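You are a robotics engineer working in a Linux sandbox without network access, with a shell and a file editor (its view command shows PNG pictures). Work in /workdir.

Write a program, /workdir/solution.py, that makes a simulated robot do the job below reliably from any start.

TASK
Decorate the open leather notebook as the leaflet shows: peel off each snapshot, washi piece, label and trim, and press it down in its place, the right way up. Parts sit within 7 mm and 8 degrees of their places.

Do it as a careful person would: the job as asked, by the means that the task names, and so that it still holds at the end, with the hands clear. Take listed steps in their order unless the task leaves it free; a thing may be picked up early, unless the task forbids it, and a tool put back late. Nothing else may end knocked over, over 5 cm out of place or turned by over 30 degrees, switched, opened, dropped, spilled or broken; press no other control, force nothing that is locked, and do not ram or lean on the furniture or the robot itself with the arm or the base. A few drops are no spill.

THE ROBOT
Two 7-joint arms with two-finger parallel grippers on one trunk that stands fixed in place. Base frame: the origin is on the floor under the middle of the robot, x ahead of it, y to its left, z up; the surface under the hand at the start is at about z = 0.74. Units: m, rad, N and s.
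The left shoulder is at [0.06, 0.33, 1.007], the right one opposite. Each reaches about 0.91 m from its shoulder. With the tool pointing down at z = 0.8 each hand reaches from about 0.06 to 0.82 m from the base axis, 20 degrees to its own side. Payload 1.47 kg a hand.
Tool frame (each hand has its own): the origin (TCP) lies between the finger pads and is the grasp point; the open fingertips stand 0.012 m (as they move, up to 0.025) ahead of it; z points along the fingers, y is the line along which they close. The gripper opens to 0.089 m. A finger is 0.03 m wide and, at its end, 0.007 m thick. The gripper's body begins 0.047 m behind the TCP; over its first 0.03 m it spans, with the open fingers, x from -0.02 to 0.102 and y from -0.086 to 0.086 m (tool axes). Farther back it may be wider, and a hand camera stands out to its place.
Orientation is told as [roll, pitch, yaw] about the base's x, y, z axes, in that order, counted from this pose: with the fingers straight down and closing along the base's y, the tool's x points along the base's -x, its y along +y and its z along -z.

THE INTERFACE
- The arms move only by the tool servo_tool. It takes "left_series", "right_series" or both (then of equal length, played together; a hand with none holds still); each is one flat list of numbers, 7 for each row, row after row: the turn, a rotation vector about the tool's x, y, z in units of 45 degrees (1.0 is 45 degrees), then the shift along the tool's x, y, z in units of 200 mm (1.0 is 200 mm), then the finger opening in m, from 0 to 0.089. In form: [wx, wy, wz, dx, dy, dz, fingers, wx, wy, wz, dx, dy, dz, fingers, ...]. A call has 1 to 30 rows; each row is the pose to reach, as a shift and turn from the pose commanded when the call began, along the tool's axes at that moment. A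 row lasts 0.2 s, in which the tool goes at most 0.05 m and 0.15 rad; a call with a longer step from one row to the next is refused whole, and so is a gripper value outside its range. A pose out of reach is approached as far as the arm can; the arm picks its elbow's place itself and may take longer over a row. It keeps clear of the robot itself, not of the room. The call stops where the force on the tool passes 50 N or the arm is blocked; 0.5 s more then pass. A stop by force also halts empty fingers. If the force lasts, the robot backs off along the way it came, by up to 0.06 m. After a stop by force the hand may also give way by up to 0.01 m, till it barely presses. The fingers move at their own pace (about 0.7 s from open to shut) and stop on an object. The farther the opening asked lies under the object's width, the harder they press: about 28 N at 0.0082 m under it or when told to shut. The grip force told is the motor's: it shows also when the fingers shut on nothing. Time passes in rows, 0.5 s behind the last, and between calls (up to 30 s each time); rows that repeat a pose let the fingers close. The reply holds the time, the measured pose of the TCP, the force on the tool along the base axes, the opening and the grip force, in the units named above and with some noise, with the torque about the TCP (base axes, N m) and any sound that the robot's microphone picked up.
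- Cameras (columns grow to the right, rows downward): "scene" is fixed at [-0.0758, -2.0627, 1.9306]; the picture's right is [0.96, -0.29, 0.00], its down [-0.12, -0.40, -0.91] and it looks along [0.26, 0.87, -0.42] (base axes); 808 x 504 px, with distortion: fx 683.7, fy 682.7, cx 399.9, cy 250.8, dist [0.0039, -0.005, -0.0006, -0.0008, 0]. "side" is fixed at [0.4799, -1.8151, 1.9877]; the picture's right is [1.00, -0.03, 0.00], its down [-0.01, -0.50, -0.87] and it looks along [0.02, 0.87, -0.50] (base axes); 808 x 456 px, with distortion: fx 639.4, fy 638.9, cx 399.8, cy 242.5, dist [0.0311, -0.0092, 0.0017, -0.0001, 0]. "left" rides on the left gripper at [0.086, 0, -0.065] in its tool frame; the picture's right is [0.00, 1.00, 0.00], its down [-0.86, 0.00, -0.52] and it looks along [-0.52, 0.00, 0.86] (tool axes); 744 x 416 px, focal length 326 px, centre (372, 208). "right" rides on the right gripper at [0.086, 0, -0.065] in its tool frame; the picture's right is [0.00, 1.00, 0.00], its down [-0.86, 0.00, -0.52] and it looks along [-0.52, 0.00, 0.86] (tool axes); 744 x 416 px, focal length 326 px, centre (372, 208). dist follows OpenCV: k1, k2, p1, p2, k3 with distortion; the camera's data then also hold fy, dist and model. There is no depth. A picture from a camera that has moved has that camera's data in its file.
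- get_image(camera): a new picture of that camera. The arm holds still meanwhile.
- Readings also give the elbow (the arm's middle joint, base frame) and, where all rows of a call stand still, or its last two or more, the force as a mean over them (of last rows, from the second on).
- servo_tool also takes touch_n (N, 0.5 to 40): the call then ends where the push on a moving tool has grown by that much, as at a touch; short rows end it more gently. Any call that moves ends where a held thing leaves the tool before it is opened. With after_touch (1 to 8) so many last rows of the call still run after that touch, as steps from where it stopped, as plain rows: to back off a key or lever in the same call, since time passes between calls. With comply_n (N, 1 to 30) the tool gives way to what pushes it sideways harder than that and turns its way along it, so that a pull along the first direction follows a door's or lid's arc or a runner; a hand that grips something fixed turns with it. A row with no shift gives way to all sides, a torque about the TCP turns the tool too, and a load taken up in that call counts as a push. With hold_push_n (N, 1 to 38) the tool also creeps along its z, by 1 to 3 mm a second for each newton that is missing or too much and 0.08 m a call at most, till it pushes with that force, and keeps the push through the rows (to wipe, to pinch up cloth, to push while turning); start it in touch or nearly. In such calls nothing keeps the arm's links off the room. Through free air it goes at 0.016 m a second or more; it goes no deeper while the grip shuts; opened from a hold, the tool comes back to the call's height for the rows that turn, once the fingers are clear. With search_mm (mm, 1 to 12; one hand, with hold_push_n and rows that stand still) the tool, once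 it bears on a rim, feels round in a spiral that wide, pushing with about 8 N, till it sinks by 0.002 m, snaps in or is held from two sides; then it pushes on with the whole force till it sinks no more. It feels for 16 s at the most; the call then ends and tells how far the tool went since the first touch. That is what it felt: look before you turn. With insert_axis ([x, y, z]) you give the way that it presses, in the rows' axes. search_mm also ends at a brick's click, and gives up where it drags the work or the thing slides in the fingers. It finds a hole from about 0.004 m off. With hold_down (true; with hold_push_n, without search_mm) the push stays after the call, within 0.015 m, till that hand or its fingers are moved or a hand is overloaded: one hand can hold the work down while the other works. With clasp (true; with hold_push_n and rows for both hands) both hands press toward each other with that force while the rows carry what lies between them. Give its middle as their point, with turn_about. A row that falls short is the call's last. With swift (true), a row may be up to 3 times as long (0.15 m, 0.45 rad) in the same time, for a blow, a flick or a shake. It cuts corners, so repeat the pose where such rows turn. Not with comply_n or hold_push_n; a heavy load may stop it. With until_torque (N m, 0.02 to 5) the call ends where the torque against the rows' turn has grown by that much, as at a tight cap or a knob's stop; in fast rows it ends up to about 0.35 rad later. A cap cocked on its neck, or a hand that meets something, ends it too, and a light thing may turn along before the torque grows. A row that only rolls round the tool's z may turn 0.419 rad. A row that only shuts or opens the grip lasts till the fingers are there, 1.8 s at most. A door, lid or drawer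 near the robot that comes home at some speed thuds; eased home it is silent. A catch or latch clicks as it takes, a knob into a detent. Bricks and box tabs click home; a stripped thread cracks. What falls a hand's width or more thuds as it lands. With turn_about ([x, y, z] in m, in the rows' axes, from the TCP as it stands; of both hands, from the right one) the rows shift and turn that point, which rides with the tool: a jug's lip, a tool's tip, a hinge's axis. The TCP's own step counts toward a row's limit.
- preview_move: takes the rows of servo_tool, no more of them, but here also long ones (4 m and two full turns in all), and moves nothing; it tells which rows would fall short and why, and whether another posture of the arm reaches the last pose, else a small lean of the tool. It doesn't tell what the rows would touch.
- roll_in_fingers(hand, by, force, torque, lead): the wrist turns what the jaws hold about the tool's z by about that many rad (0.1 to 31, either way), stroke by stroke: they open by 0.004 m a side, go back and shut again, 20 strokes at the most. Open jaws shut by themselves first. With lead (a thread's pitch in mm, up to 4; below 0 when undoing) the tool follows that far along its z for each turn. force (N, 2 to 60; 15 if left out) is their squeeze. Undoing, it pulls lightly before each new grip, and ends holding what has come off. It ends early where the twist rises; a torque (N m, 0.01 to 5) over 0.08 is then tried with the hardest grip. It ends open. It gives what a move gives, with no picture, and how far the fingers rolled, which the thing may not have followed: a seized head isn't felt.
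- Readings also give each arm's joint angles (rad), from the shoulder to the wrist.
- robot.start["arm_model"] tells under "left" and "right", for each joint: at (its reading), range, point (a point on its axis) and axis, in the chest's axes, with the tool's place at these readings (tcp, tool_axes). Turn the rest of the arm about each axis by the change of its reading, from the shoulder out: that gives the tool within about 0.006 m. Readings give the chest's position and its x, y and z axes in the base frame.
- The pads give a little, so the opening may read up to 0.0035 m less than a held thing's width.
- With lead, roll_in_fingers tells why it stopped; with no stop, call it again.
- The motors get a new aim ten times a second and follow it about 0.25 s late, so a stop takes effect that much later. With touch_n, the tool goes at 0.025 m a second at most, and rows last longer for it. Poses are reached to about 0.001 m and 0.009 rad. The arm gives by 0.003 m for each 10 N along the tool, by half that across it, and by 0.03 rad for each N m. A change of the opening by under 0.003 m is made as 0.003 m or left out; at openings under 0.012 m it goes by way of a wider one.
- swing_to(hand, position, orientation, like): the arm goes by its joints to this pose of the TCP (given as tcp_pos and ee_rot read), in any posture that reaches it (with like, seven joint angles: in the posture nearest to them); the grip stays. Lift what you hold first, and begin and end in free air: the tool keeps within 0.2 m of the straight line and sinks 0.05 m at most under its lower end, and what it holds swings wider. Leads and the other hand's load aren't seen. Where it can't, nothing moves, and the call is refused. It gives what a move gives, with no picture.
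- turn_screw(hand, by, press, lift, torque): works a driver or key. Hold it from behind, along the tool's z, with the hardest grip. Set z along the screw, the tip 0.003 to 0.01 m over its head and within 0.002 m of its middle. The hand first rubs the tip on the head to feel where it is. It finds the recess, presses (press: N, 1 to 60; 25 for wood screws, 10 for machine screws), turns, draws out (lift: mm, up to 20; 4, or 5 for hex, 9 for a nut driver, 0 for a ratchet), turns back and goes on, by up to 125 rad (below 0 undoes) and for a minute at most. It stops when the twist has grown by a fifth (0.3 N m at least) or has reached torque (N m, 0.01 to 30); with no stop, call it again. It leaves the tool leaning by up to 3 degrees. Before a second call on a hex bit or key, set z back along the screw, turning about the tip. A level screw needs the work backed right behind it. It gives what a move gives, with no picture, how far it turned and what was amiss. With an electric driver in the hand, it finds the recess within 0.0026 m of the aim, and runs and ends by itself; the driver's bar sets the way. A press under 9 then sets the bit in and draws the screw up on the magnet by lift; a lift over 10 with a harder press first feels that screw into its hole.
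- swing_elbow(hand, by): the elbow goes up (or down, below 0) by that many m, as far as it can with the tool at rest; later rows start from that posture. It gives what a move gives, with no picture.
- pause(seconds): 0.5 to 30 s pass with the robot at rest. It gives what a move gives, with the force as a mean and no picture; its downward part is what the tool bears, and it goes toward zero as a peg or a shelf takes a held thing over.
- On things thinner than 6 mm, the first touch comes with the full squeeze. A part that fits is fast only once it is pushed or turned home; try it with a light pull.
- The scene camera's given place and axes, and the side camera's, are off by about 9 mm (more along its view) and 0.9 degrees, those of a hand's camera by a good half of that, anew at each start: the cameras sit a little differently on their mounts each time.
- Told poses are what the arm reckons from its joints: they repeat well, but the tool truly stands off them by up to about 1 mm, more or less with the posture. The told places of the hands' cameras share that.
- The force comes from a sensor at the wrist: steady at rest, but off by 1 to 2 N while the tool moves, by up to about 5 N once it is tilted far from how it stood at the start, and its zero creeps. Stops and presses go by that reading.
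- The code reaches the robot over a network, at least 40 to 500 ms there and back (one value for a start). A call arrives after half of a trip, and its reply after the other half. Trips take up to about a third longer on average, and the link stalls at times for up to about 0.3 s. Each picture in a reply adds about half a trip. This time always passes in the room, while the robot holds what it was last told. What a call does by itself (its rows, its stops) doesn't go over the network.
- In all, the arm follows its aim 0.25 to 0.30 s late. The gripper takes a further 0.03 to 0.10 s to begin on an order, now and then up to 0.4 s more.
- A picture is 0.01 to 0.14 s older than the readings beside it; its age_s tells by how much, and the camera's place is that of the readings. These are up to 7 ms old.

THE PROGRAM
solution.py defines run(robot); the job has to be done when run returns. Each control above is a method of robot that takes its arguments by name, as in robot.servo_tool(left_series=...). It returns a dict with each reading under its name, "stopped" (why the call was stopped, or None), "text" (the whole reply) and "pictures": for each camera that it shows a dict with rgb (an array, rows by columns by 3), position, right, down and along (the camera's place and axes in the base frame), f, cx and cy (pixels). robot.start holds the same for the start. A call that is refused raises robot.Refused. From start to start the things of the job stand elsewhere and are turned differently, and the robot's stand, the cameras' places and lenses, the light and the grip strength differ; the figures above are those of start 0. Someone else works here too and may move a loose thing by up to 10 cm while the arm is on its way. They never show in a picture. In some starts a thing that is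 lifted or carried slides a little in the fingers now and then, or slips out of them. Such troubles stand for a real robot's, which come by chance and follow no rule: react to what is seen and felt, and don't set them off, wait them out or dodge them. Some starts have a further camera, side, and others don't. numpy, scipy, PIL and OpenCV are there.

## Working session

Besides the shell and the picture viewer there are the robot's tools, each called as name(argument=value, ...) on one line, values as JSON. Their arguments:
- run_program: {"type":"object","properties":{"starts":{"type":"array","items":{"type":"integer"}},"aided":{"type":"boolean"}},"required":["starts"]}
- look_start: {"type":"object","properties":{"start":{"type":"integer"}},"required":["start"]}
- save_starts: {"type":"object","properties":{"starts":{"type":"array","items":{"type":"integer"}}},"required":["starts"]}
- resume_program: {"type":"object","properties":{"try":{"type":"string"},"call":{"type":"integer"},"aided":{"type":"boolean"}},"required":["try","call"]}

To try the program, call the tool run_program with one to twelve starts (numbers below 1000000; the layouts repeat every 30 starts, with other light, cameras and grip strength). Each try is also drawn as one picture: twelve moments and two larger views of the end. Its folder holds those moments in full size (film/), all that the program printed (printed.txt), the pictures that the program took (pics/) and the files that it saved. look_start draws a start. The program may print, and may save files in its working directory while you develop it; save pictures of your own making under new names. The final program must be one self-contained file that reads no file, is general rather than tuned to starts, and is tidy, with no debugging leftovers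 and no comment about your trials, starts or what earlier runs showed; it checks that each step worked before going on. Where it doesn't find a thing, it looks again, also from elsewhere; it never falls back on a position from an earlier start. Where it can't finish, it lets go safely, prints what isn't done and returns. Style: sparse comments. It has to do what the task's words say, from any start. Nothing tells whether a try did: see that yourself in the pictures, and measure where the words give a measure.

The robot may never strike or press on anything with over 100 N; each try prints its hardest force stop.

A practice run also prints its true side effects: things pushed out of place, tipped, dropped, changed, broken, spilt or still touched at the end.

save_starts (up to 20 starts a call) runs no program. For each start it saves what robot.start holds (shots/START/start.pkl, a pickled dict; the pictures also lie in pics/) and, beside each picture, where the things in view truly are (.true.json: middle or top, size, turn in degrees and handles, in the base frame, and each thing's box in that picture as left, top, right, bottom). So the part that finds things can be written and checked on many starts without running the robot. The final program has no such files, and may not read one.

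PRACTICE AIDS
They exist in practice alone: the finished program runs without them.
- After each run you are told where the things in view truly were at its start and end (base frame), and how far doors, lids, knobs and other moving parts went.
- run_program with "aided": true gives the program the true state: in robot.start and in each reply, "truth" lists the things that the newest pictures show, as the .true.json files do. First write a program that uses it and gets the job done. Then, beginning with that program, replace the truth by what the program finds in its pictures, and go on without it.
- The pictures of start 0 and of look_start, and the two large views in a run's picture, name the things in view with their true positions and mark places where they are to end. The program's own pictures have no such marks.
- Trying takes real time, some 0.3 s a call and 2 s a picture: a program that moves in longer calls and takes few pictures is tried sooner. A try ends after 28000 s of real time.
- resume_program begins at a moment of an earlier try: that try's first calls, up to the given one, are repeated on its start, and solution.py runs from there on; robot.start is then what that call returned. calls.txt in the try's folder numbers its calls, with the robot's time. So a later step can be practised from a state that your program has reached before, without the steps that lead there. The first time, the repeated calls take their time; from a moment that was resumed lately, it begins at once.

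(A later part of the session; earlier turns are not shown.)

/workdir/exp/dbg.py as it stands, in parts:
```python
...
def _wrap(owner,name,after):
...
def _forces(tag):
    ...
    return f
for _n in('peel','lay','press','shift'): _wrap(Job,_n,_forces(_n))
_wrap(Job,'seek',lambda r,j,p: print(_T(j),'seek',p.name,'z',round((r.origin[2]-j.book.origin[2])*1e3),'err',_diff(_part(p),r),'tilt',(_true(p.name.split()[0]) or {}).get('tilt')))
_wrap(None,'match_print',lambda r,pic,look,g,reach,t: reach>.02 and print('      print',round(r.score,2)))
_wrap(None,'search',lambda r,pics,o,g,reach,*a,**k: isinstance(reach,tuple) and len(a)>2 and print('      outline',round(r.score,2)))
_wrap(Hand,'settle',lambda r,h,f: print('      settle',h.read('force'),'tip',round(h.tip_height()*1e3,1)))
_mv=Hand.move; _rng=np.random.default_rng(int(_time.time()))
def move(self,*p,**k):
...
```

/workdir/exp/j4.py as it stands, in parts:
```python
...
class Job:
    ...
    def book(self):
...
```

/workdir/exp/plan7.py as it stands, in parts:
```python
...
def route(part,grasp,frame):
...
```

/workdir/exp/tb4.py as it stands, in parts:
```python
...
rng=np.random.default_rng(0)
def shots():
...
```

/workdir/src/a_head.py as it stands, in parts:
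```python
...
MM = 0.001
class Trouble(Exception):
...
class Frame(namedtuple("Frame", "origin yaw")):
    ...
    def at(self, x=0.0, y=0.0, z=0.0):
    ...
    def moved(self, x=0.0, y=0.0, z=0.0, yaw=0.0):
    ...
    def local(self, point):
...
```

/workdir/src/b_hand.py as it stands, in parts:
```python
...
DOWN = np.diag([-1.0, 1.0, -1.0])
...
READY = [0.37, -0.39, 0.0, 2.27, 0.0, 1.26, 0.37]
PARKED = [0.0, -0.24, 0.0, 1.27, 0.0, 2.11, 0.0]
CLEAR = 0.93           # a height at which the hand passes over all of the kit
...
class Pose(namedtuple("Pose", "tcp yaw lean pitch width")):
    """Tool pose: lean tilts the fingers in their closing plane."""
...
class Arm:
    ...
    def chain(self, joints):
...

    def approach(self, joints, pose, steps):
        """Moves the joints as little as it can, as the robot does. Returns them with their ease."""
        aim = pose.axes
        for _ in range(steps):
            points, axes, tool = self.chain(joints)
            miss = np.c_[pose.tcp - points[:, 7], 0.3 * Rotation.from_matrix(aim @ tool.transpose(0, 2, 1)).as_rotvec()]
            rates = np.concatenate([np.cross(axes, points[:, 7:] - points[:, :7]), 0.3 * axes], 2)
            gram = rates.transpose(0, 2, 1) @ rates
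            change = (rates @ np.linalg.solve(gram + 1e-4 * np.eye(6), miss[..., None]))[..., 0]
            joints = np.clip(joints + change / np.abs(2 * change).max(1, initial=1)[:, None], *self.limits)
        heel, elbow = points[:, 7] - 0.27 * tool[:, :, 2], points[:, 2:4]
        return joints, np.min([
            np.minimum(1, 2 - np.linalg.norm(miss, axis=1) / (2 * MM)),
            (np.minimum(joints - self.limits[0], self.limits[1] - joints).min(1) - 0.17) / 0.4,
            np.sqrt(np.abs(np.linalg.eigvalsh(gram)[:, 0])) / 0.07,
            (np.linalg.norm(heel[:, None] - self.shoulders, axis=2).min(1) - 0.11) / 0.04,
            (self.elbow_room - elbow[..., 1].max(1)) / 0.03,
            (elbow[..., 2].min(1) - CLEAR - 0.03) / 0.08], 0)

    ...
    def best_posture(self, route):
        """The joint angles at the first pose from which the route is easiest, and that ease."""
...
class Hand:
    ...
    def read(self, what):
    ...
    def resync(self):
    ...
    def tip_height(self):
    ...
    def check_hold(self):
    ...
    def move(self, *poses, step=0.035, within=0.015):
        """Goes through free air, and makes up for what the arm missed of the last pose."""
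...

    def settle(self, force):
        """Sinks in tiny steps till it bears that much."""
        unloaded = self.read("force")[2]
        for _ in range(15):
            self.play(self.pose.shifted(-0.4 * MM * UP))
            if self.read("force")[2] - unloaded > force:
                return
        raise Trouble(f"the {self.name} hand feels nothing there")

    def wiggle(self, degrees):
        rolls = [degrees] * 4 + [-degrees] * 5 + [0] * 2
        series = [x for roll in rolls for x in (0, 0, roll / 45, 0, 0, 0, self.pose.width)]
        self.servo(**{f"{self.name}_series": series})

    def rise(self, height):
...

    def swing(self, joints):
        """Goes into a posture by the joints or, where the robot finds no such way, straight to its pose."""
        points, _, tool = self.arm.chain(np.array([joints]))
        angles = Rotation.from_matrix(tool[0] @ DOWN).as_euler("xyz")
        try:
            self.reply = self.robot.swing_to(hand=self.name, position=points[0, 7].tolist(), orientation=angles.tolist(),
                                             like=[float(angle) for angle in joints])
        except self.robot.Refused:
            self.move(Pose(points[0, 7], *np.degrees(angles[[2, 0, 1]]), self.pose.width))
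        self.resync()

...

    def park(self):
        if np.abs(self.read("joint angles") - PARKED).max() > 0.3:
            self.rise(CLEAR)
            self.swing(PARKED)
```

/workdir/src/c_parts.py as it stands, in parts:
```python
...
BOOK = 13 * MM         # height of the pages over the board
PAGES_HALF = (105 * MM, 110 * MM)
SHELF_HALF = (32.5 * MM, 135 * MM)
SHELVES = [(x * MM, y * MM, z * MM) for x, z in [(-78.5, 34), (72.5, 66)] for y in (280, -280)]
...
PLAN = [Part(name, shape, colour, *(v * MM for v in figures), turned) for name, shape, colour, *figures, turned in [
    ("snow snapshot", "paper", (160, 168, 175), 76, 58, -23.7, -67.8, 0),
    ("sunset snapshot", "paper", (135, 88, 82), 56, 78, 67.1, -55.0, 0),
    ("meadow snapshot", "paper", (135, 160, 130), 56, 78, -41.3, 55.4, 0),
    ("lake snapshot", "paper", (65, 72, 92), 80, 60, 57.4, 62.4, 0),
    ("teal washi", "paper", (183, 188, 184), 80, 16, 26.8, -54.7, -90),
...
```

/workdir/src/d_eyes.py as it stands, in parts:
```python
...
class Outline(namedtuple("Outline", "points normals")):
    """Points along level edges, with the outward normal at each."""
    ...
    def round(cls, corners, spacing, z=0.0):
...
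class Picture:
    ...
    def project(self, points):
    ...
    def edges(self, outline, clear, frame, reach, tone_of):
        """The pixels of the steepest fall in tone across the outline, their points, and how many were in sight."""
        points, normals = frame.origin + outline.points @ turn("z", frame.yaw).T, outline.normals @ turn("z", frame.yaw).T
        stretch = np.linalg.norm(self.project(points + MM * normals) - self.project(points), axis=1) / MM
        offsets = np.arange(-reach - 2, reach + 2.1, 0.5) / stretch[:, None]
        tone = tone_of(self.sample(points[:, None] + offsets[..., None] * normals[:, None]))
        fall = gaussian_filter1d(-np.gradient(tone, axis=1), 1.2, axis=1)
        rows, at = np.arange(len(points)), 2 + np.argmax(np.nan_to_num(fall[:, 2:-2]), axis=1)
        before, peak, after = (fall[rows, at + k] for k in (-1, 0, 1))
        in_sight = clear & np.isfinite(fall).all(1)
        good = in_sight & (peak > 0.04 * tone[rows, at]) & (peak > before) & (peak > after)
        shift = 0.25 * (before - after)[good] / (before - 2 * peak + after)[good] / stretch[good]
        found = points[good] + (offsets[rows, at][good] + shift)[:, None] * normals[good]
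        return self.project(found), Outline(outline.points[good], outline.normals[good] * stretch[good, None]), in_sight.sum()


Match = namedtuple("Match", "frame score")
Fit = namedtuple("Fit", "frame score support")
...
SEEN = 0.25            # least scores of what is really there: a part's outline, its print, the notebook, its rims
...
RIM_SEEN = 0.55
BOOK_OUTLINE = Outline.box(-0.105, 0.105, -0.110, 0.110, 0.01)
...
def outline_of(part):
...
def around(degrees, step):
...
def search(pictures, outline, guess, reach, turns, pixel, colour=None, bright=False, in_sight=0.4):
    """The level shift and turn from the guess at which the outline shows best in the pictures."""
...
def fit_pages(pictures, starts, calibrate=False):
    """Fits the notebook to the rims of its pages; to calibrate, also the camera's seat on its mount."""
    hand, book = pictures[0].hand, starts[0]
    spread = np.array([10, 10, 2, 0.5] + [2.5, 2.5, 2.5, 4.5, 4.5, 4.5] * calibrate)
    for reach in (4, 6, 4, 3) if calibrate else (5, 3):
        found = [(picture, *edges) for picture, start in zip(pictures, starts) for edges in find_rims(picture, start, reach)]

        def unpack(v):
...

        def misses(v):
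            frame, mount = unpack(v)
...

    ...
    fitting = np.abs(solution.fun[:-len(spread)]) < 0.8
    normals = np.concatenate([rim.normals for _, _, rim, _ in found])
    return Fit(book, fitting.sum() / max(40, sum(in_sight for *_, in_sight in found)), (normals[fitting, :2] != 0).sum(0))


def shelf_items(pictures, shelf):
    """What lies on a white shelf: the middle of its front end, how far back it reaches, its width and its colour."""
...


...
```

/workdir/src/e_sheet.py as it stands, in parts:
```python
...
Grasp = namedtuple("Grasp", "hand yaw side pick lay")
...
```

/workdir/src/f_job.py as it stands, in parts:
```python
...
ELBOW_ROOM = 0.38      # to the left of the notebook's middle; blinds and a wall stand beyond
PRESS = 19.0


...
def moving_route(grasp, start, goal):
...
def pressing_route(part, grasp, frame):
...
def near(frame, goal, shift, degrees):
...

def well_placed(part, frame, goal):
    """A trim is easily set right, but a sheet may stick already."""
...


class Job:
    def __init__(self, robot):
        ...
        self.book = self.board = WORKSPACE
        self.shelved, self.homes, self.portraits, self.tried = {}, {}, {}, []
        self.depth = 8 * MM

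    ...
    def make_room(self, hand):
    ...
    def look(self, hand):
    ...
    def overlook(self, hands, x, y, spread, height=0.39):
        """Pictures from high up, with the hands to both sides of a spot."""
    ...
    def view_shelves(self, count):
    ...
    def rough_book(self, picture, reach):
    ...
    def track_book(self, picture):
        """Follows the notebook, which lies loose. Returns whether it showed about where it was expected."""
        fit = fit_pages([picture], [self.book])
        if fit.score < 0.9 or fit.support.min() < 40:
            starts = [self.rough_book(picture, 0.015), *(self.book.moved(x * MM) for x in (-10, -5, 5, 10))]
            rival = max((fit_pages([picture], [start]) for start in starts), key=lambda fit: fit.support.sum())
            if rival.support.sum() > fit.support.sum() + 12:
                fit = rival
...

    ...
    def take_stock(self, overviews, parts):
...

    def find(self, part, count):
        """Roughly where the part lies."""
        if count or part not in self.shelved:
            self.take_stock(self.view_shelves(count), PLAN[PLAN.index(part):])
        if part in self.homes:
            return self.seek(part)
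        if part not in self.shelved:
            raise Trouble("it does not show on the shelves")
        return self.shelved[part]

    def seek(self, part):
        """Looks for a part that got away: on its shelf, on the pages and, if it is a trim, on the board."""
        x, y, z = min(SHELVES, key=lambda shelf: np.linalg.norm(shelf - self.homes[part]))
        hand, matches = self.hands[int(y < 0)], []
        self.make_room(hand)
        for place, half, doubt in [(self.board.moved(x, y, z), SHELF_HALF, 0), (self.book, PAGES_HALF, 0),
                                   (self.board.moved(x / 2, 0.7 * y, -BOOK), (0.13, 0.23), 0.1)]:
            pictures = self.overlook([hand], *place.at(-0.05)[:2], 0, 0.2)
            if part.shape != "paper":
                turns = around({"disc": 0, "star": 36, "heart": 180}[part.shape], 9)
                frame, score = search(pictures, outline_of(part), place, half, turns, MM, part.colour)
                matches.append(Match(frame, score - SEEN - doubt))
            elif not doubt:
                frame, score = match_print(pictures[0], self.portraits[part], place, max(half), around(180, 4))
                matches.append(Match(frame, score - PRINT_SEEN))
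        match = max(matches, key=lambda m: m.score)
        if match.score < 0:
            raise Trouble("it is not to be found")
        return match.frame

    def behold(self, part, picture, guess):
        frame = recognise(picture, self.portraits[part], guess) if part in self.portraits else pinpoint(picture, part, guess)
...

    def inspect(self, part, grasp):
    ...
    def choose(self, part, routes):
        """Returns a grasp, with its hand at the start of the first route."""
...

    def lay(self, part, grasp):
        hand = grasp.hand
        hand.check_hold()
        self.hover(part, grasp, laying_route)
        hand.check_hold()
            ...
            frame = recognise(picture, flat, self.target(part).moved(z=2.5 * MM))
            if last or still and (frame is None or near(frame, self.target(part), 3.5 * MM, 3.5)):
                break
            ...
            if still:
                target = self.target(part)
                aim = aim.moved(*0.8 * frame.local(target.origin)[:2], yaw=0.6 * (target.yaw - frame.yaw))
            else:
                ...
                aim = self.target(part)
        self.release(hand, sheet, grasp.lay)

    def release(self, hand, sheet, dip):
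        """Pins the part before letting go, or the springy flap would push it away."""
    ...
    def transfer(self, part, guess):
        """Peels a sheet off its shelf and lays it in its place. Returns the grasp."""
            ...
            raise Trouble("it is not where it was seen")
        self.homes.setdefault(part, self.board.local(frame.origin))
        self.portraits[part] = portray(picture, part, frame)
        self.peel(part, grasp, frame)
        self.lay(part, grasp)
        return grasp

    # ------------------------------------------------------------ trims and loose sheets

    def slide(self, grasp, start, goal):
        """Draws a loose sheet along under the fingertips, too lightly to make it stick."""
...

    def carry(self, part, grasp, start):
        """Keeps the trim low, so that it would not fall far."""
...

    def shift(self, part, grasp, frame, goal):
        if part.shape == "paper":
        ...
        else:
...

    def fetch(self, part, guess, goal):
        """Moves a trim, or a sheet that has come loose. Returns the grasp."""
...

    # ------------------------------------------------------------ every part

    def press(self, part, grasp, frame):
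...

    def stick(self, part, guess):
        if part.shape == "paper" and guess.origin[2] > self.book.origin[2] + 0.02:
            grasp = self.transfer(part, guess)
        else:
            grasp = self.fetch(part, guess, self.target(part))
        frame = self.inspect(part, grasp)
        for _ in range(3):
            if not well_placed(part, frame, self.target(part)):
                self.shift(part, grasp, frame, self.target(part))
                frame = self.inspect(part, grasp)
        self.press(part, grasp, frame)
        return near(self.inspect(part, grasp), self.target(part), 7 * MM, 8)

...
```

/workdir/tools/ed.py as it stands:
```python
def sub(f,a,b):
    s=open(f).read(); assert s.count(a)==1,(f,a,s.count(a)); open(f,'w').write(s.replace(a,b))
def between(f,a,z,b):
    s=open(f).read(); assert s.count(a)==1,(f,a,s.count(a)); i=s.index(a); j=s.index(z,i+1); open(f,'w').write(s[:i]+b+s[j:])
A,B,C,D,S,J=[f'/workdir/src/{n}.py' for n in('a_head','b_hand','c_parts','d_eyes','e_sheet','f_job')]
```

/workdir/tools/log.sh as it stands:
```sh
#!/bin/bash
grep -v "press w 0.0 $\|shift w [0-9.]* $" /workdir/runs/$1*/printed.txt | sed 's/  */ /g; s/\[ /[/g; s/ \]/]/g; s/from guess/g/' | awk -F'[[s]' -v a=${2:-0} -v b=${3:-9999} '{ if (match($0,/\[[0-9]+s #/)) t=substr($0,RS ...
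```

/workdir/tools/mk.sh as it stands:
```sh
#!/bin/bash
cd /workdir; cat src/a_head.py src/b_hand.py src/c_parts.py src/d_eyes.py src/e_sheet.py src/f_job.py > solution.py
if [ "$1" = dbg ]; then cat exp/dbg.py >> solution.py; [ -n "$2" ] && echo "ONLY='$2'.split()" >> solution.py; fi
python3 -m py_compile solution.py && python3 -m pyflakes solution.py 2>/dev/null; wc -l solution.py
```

View /workdir/view/a.png

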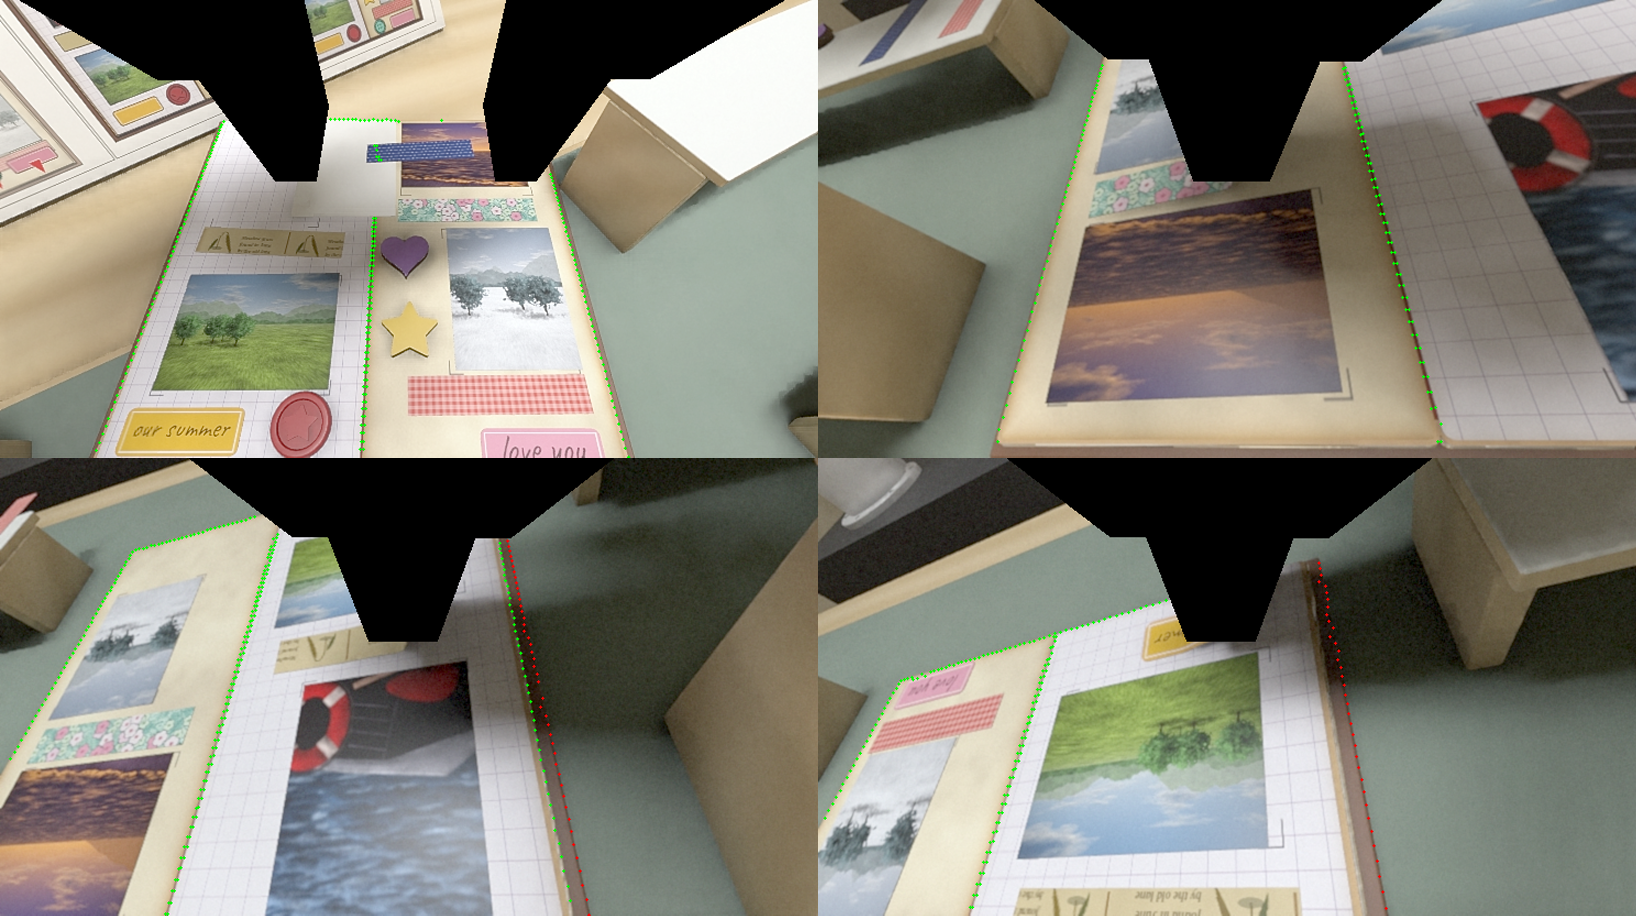

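```bash
cd /workdir && cat > /tmp/e.py <<'E'
exec(open('/workdir/tools/ed.py').read())
sub(D,"        return self.project(found), Outline(outline.points[good], outline.normals[good] * stretch[good, None]), in_sight.sum()",
"""        weight = np.minimum(stretch[good, None], 1.6 / MM)
        return self.project(found), Outline(outline.points[good], outline.normals[good] * weight), in_sight.sum()""")
sub(J,"*(self.book.moved(x * MM) for x in (-10, -5, 5, 10))]","*(self.book.moved(x * MM, y * MM) for x, y in NUDGES)]")
sub(J,"PRESS = 19.0\n","NUDGES = [(-10, 0), (-5, 0), (5, 0), (10, 0), (0, -6), (0, 6)]\nPRESS = 19.0\n")

between(B,'    def swing(self, joints):','    def park(self):','''    def hop(self, joints):
        pose = self.arm.pose(joints)
        angles = np.radians([pose.lean, pose.pitch, pose.yaw])
        try:
            self.reply = self.robot.swing_to(hand=self.name, position=pose.tcp.tolist(), orientation=angles.tolist(),
                                             like=joints.tolist())
        except self.robot.Refused:
            return False
        self.resync()
        return True

    def swing(self, joints):
        """Goes toward a posture by the joints, in hops if the robot finds no way in one. Returns whether it got there."""
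        for _ in range(4):
            here = self.read("joint angles")
            share = next((share for share in (1, 0.7, 0.45, 0.25, 0.1) if self.hop(here + share * (joints - here))), 0)
            if share in (0, 1):
                break
        return share == 1

    def begin(self, route, within=0.015):
        """Goes to the first pose of a route, in a posture that lasts for all of it."""
        if np.linalg.norm(route[0].tcp - self.pose.tcp) > 0.15:
            self.rise(CLEAR)
        for via, enough in [(READY, 0.6), (PARKED, 0.0)]:
            ease = self.arm.ease(self.read("joint angles")[None], [self.pose, *route])[0]
            if ease < enough:
                joints, better = self.arm.best_posture(route)
                if better > ease + 0.15:
                    self.rise(CLEAR)
                    self.swing(via)
                    if self.swing(joints):
                        break
        self.move(route[0], within=within)

''')
sub(B,'''            self.swing(PARKED)''','''            if not self.swing(PARKED):
                self.move(self.arm.pose(PARKED, self.pose.width), within=0.1)''')
sub(B,'''    def approach(self, joints, pose, steps):''','''    def pose(self, joints, width=0.0):
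        points, _, tool = self.chain(np.array([joints]))
        lean, pitch, yaw = Rotation.from_matrix(tool[0] @ DOWN).as_euler("xyz", degrees=True)
        return Pose(points[0, 7], yaw, lean, pitch, width)

    def approach(self, joints, pose, steps):''')
between(B,'    def settle(self, force):','    def wiggle(','')
E
python3 /tmp/e.py; python3 exp/tb9.py 07891022; time python3 exp/tb4.py
```

```text
06147039 flat yellow label 0.67 [57 79]
07891022 flat beige washi 0.61 [ 30 138]
227 233
44 44
[0.71 0.78 0.88 0.96]
061 47 026 flat blue w -1,-2 -1,-2 -1,-2 -1,-2 -1,-2 -1,-2
067 81 006 flat sunset -0,1 -0,1 -0,1 -0,1 -0,1 -0,7
067 81 007 flat sunset -0,0 -0,0 -0,0 -0,0 -0,0 -1,7
067 81 021 flat teal w -1,0 -1,0 -4,0 -1,0 -1,0 -1,0
067 81 039 pin pink l 3,1 3,1 3,1 3,1 3,1 3,1
078 64 015 flat teal w 1,0 1,0 -3,0 -3,0 1,0 1,0
078 64 037 flat pink l 0,1 7,1 0,1 7,1 0,1 0,1
078 64 038 flat pink l -0,1 6,1 -0,1 6,1 -0,1 -0,1
078 64 056 pin purple -1,0 -1,0 -1,0 -1,0 -9,0 -1,0
078 91 018 flat teal w 0,0 4,0 -4,0 8,0 -8,0 -0,0
078 91 035 flat pink l 0,0 7,0 0,0 7,0 0,0 0,0
078 91 039 flat yellow 2,-2 2,-2 2,-2 2,-2 2,-2 2,-2
0.11939557393391927
real	2m55.871s
user	2m52.503s
sys	0m1.097s
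```

```bash
cd /workdir && cat > /tmp/e.py <<'E'
exec(open('/workdir/tools/ed.py').read())
sub(D,"outline.normals[good] * weight), in_sight.sum()","outline.normals[good] * weight), outline.normals[in_sight]")
between(D,"    normals = np.concatenate([rim.normals","def shelf_items(",'''    support = np.count_nonzero(np.concatenate([rim.normals for _, _, rim, _ in found])[fitting, :2], axis=0)
    in_sight = np.count_nonzero(np.concatenate([normals for *_, normals in found])[:, :2], axis=0)
    # A shift along one pair of rims shows only at the other pair.
    score = min(support.sum() / max(40, in_sight.sum()), 1.7 * ((support + 6) / (in_sight + 8)).min())
    return Fit(book, score, support.sum())


''')
sub(D,'their points, and how many were in sight."""','their points, and the normals of all in sight."""')
sub(J,"if fit.score < 0.9 or fit.support.min() < 40:","if fit.score < 0.93:")
sub(J,"key=lambda fit: fit.support.sum())","key=lambda fit: fit.support)")
sub(J,"if rival.support.sum() > fit.support.sum() + 12:","if rival.support > fit.support + 12:")
E
python3 /tmp/e.py; cat > exp/tb10.py <<'E'
exec(open('/workdir/exp/tb4.py').read().split("if __name__")[0])
sc=[]
for f,p,part,d,tb in shots():
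    m=fit_pages([p],[tb]); sc.append(m.score)
    if m.score<.72: print(f[5:8]+f[14:16]+f[-7:-4],d['kind'],part.name,round(m.score,2),m.support)
    job=Job.__new__(Job); out=[]
    for dx,dy in((30,0),(-45,2),(7,0),(rng.uniform(-60,60),rng.uniform(-60,60))):
        job.book=tb.moved(dx*MM,dy*MM); ok=job.track_book(p); e=tb.local(job.book.origin)[:2]*1e3
        if ok and np.hypot(*e)>3.3: out.append(e.round())
    if out: print('   wrong',f[5:8]+f[14:16]+f[-7:-4],d['kind'],part.name,*out)
print(np.percentile(sc,[1,5,25,50]))
E
time python3 exp/tb10.py
```

```text
   wrong 06147006 flat sunset snapshot [-2. 25.]
   wrong 06147018 flat teal washi [30. -2.]
   wrong 06147026 flat blue washi [-45.  -2.]
   wrong 06147031 flat red washi [-45.   0.]
   wrong 06147035 flat pink label [32. -1.]
06147039 flat yellow label 0.67 136
   wrong 06147050 pin purple heart [30. -2.]
   wrong 06147051 pin purple heart [21. -1.]
   wrong 06147053 pin mint button [21. -1.]
   wrong 06147054 pin mint button [29. -0.]
   wrong 06781006 flat sunset snapshot [-44.   1.]
   wrong 06781007 flat sunset snapshot [-45.   1.] [-48.   9.]
   wrong 06781017 flat lake snapshot [-34.  -0.] [-30.  -0.]
   wrong 06781021 flat teal washi [30.  0.] [7. 0.]
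   wrong 06781029 flat blue washi [-44.  -1.]
   wrong 06781030 flat blue washi [-44.  -1.]
   wrong 06781034 flat red washi [31.  1.] [-45.   1.]
   wrong 06781035 pin red washi [28.  2.] [42.  1.]
   wrong 06781036 pin red washi [28.  1.]
   wrong 06781038 flat pink label [30.  0.] [-45.   0.] [44.  0.]
   wrong 06781039 pin pink label [31.  0.] [45. -0.]
   wrong 06781040 pin pink label [30.  0.]
   wrong 06781042 flat yellow label [31. -0.]
   wrong 06781043 pin yellow label [28.  1.]
   wrong 06781044 pin yellow label [28.  1.]
   wrong 06781049 pin gold star [28.  0.]
   wrong 06781050 pin gold star [28.  0.]
   wrong 06781051 pin gold star [28.  0.]
   wrong 06781053 pin purple heart [-46.   0.]
   wrong 06781054 pin purple heart [-46.   0.]
   wrong 06781056 pin mint button [30.  0.]
   wrong 06781057 pin mint button [29.  1.]
   wrong 07864006 flat sunset snapshot [-46.   1.]
   wrong 07864015 flat teal washi [30.  0.]
   wrong 07864019 flat beige washi [-15.   1.]
   wrong 07864033 flat red washi [32.  1.] [-45.   1.] [-54.   1.]
   wrong 07864034 pin red washi [28.  1.] [42.  1.]
   wrong 07864035 pin red washi [28.  1.]
   wrong 07864037 flat pink label [7. 1.]
   wrong 07864038 flat pink label [6. 1.]
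   wrong 07864045 flat yellow label [32.  0.]
   wrong 07864046 pin yellow label [29.  0.]
   wrong 07864055 pin purple heart [30.  0.]
   wrong 07864056 pin purple heart [30.  0.]
   wrong 07891006 flat sunset snapshot [-46.   1.]
   wrong 07891014 flat lake snapshot [-45.   0.]
   wrong 07891018 flat teal washi [30.  0.] [7. 0.]
07891022 flat beige washi 0.61 168
   wrong 07891026 flat blue washi [-46.  -0.]
   wrong 07891027 flat blue washi [-46.  -0.] [-2. 12.]
   wrong 07891031 flat red washi [-45.  -0.] [41. -0.]
   wrong 07891032 pin red washi [30. -1.]
   wrong 07891033 pin red washi [29. -0.]
   wrong 07891035 flat pink label [7. 0.]
   wrong 07891036 pin pink label [35. -1.]
   wrong 07891039 flat yellow label [30. -2.] [30. -2.]
   wrong 07891040 pin yellow label [30. -1.]
   wrong 07891041 pin yellow label [30. -0.]
   wrong 07891043 pin wax seal [30. -1.]
   wrong 07891044 pin wax seal [30. -1.]
   wrong 07891049 pin purple heart [31. -1.]
   wrong 07891050 pin purple heart [31. -1.]
   wrong 07891052 pin mint button [31.  0.]
   wrong 07891053 pin mint button [29. -0.]
[0.71 0.78 0.88 0.96]
real	2m38.821s
user	2m35.057s
sys	0m1.087s
```

```bash
cd /workdir && cat > /tmp/e.py <<'E'
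exec(open('/workdir/tools/ed.py').read())
between(J,'    def rough_book(','        if fit.score >= RIM_SEEN:','''    def rough_book(self, picture, reach, in_sight=0.4):
        return search([picture], BOOK_OUTLINE, self.book, reach, around(4, 1), 1.5 * MM, bright=True, in_sight=in_sight).frame

    def track_book(self, picture):
        """Follows the notebook, which lies loose. Returns whether it showed about where it was expected."""
        fit, starts = fit_pages([picture], [self.book]), [self.rough_book(picture, (0.11, 0.015), 1.0)]
        if fit.score < 0.93:
            starts += [self.book.moved(x * MM, y * MM) for x, y in NUDGES]
        rival = max((fit_pages([picture], [start]) for start in starts), key=lambda fit: fit.support)
        if rival.support > fit.support + 12:
            fit = rival
''')
E
python3 /tmp/e.py; (time python3 exp/tb10.py > /tmp/o1.txt) 2>&1 | grep real & python3 exp/tb4.py > /tmp/o2.txt; wait; grep -v "flat" /tmp/o1.txt; grep -c flat /tmp/o1.txt;  cat /tmp/o2.txt
```

```text
real	3m10.285s
   wrong 07864056 pin purple heart [30.  0.]
[0.71 0.78 0.88 0.96]
15
061 47 026 flat blue w -1,-2 -1,-2 -1,-2 -1,-2 -1,-2 -1,-2
067 81 006 flat sunset -0,1 -0,1 !-4,-1 -0,1 -0,1 -0,7
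067 81 007 flat sunset -0,0 -0,0 -0,0 -0,0 -0,0 -1,7
067 81 017 flat lake s 0,-0 0,-0 0,-0 !8,0 !-8,0 0,-0
067 81 021 flat teal w -1,0 4,0 !-4,-1 8,0 -1,0 -1,0
067 81 039 pin pink l 3,1 3,1 3,1 3,1 3,1 3,1
078 64 006 flat sunset -1,1 -1,1 !-4,-1 -1,1 -1,1 -1,1
078 64 015 flat teal w 1,0 1,0 1,0 -3,0 1,0 1,0
078 64 037 flat pink l 0,1 7,1 0,1 7,1 0,1 0,1
078 64 038 flat pink l -0,1 6,1 -0,1 6,1 -0,1 -0,1
078 64 056 pin purple -1,0 -1,0 -1,0 -1,0 -9,0 -1,0
078 91 018 flat teal w 0,0 4,0 !-4,-1 8,0 !-8,0 -0,0
078 91 035 flat pink l 0,0 7,0 0,0 7,0 0,0 0,0
078 91 039 flat yellow 2,-2 2,-2 2,-2 2,-2 2,-2 2,-2
0.21087845166524252
```

```bash
cd /workdir && cat > /tmp/e.py <<'E'
exec(open('/workdir/tools/ed.py').read())
between(J,'def well_placed(','class Job:','''def fiddly(): pass


''')
sub(J,'''def fiddly(): pass


''','''def set_right(frame, goal):
    return near(frame, goal, 3.5 * MM, 4)


''')
sub(J,"self.shelved, self.homes, self.portraits, self.tried = {}, {}, {}, []","self.shelved, self.homes, self.portraits, self.laid, self.tried = {}, {}, {}, set(), []")
between(J,'    def find(self, part, count):','    def behold(','''    def find(self, part, count):
        """Roughly where the part lies."""
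        if count or part not in self.shelved:
            self.take_stock(self.view_shelves(count), [later for later in PLAN[PLAN.index(part):] if later not in self.laid])
        if part in self.homes:
            return self.seek(part)
        if part in self.shelved:
            return self.shelved[part]
        if part in self.portraits:
            return self.target(part)
        raise Trouble("it does not show on the shelves")

    def seek(self, part):
        """Looks for a trim that got away: on its shelf, on the pages and on the board."""
        x, y, z = min(SHELVES, key=lambda shelf: np.linalg.norm(shelf - self.homes[part]))
        hand, matches = self.hands[int(y < 0)], []
        turns = around({"disc": 0, "star": 36, "heart": 180}[part.shape], 9)
        self.make_room(hand)
        for place, half, doubt in [(self.board.moved(x, y, z), SHELF_HALF, 0), (self.book, PAGES_HALF, 0),
                                   (self.board.moved(x / 2, 0.7 * y, -BOOK), (0.13, 0.23), 0.1)]:
            pictures = self.overlook([hand], *place.at(-0.05)[:2], 0, 0.2)
            frame, score = search(pictures, outline_of(part), place, half, turns, MM, part.colour)
            matches.append(Match(frame, score - doubt))
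        match = max(matches, key=lambda m: m.score)
        if match.score < SEEN:
            raise Trouble("it is not to be found")
        return match.frame

''')
sub(J,'''    def lay(self, part, grasp):
        hand = grasp.hand
''','''    def lay(self, part, grasp):
        """Lays the sheet flat in its place, still holding its tab. Returns the poses that go with that place."""
        hand = grasp.hand
''')
sub(J,"near(frame, self.target(part), 3.5 * MM, 3.5)):","set_right(frame, self.target(part))):")
sub(J,"        self.release(hand, sheet, grasp.lay)\n","        return sheet\n")
between(J,'''        if part in self.homes:
            home =''','        target = self.target(part)\n        grasp = self.choose','')
sub(J,'''        self.homes.setdefault(part, self.board.local(frame.origin))
        self.portraits[part] =''','''        self.portraits[part] =''')
sub(J,'''        self.lay(part, grasp)
        return grasp
''','''        try:
            sheet = self.lay(part, grasp)
        except Trouble:
            grasp.hand.check_hold()
            grasp.hand.park()
            sheet = self.lay(part, grasp)
        self.laid.add(part)
        self.release(grasp.hand, sheet, grasp.lay)
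        return grasp
''')
between(J,'    # ------------------------------------------------------------ trims and loose sheets','    def carry(','''    # ------------------------------------------------------------ trims

''')
between(J,'    def shift(self,','    # ------------------------------------------------------------ every part','''    def fetch(self, part, guess):
        """Moves a trim to its place, and again if it came down askew. Returns the grasp, and where the trim lies."""
        target = self.target(part)
        grasp = self.choose(part, lambda grasp: [moving_route(grasp, guess, target), pressing_route(part, grasp, target)])
        frame = self.behold(part, self.look(grasp.hand), guess)
        self.homes.setdefault(part, self.board.local(frame.origin))
        for _ in range(4):
            if not set_right(frame, self.target(part)):
                self.carry(part, grasp, frame)
                frame = self.inspect(part, grasp)
        return grasp, frame

''')
between(J,'    def stick(self,','        self.press(part, grasp, frame)','''    def stick(self, part, guess):
        if part.shape != "paper":
            grasp, frame = self.fetch(part, guess)
        else:
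            shelved = guess.origin[2] > self.book.origin[2] + 0.01
            grasp = self.transfer(part, guess) if shelved else self.choose(part, lambda grasp: [pressing_route(part, grasp, guess)])
            frame = self.inspect(part, grasp)
''')
X='/workdir/exp/dbg.py'
sub(X,"for _n in('peel','lay','press','shift'): _wrap(Job,_n,_forces(_n))","for _n in('peel','lay','press','carry'): _wrap(Job,_n,_forces(_n))\n_wrap(Job,'release',lambda r,j,h,*a: _forces('release')(r,j,None,Grasp(h,0,0,0,0)))")
sub(X,"_wrap(Hand,'settle',lambda r,h,f: print('      settle',h.read('force'),'tip',round(h.tip_height()*1e3,1)))\n","")
sub(X,"_wrap(None,'match_print',lambda r,pic,look,g,reach,t: reach>.02 and print('      print',round(r.score,2)))\n","")
E
python3 /tmp/e.py; sed -i 's/shift w/carry w/' tools/log.sh; tools/mk.sh dbg; sed -n '/def lay/,/def press/p' src/f_job.py
```

```text
1198 solution.py
def laying_route(part, grasp, frame):
    sheet = Sheet(part, frame, grasp)
    hanging, *_, flat = sheet.unroll(grasp.lay)
    return [sheet.unroll(78)[0].shifted(0.085 * UP), hanging, flat, sheet.pin(0)[0]]


def moving_route(grasp, start, goal):
    return [view(start, grasp), over(start, grasp, 0), over(goal, grasp, 0), view(goal, grasp)]


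def pressing_route(part, grasp, frame):
    def lay(self, part, grasp):
        """Lays the sheet flat in its place, still holding its tab. Returns the poses that go with that place."""
        hand = grasp.hand
        hand.check_hold()
        self.hover(part, grasp, laying_route)
        hand.check_hold()
        aim, flat = self.target(part), self.portraits[part].copy()
        flat[:len(flat) // 3 + 7] = 0
        for last in (False, False, True):
            # It is checked with its hinge clear of the page, as it would stick if it were pressed.
            sheet = Sheet(part, aim.moved(-MM), grasp)
            way = [pose.shifted(5 * MM * UP) for pose in sheet.unroll(grasp.lay)]
            hand.move(way[0].shifted(6 * MM * UP), step=0.02, within=2 * MM)
            unloaded = hand.read("force")[2]
            hand.play(*way, step=6 * MM)
            picture = self.look(hand)
            still = self.track_book(picture)
            frame = recognise(picture, flat, self.target(part).moved(z=2.5 * MM))
            if last or still and (frame is None or set_right(frame, self.target(part))):
                break
            hand.play(hand.pose.shifted(4 * MM * UP))
            if hand.read("force")[2] < unloaded - 2.5:
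                break
            hand.play(*way[-2::-1], way[0].shifted(6 * MM * UP), step=6 * MM)
            if still:
                target = self.target(part)
                aim = aim.moved(*0.8 * frame.local(target.origin)[:2], yaw=0.6 * (target.yaw - frame.yaw))
            else:
                self.hover(part, grasp, laying_route)
                aim = self.target(part)
        return sheet

    def release(self, hand, sheet, dip):
        """Pins the part before letting go, or the springy flap would push it away."""
        hand.let_slip(*sheet.stand_up(dip))
        unloaded = hand.read("force")[2]
        for depth in 0.6 * self.depth + np.arange(3) * 4 * MM:
            hand.let_slip(*sheet.pin(depth))
            if hand.tip_height() < self.book.origin[2] + 1.5 * MM or hand.read("force")[2] - unloaded > PRESS:
                break
        hand.let_slip(*sheet.spread(0.5 * self.depth))
        hand.play(hand.pose.shifted(0.02 * UP), step=7 * MM)
        hand.resync()

    def transfer(self, part, guess):
        """Peels a sheet off its shelf and lays it in its place. Returns the grasp."""
        target = self.target(part)
        grasp = self.choose(part, lambda grasp: [taking_route(part, grasp, guess), laying_route(part, grasp, target),
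                                                 pressing_route(part, grasp, target)])
        picture = self.look(grasp.hand)
        frame = pinpoint(picture, part, guess)
        if frame is None:
            raise Trouble("it is not where it was seen")
        self.portraits[part] = portray(picture, part, frame)
        self.peel(part, grasp, frame)
        try:
            sheet = self.lay(part, grasp)
        except Trouble:
            grasp.hand.check_hold()
            grasp.hand.park()
            sheet = self.lay(part, grasp)
        self.laid.add(part)
        self.release(grasp.hand, sheet, grasp.lay)
        return grasp

    # ------------------------------------------------------------ trims

    def carry(self, part, grasp, start):
        """Keeps the trim low, so that it would not fall far."""
        hand, shut = grasp.hand, part.width - 8 * MM
        hand.move(over(start, grasp, 0.015, part.width + 0.014), within=1.5 * MM)
        if hand.feel(13.8 * MM, 6, 3 * MM) and hand.tip_height() > start.origin[2] + 3 * MM:
            raise Trouble("the fingers do not get down beside it")
        hand.play(*(hand.pose._replace(width=width) for width in (part.width - 2 * MM, shut)))
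        hand.play(hand.pose.shifted(5 * MM * UP))
        hand.move(over(start, grasp, self.book.at(z=0.055)[2] - start.origin[2], shut), over(self.target(part), grasp, 0.055, shut),
                  step=0.02)
        hand.check_hold()
        if not self.track_book(self.look(hand)):
            self.find_book([hand])
            hand.begin([over(self.target(part), grasp, height, shut) for height in (0.055, 0)])
        hand.move(over(self.target(part), grasp, 0.012, shut), within=1.5 * MM)
        hand.check_hold()
        hand.let_slip(over(self.target(part), grasp, 1.2 * MM, shut))
        hand.play(hand.pose._replace(width=part.width + 8 * MM))
        hand.move(hand.pose.shifted(0.012 * UP), step=5 * MM)

    def fetch(self, part, guess):
        """Moves a trim to its place, and again if it came down askew. Returns the grasp, and where the trim lies."""
        target = self.target(part)
        grasp = self.choose(part, lambda grasp: [moving_route(grasp, guess, target), pressing_route(part, grasp, target)])
        frame = self.behold(part, self.look(grasp.hand), guess)
        self.homes.setdefault(part, self.board.local(frame.origin))
        for _ in range(4):
            if not set_right(frame, self.target(part)):
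                self.carry(part, grasp, frame)
                frame = self.inspect(part, grasp)
        return grasp, frame

    # ------------------------------------------------------------ every part

    def press(self, part, grasp, frame):
```

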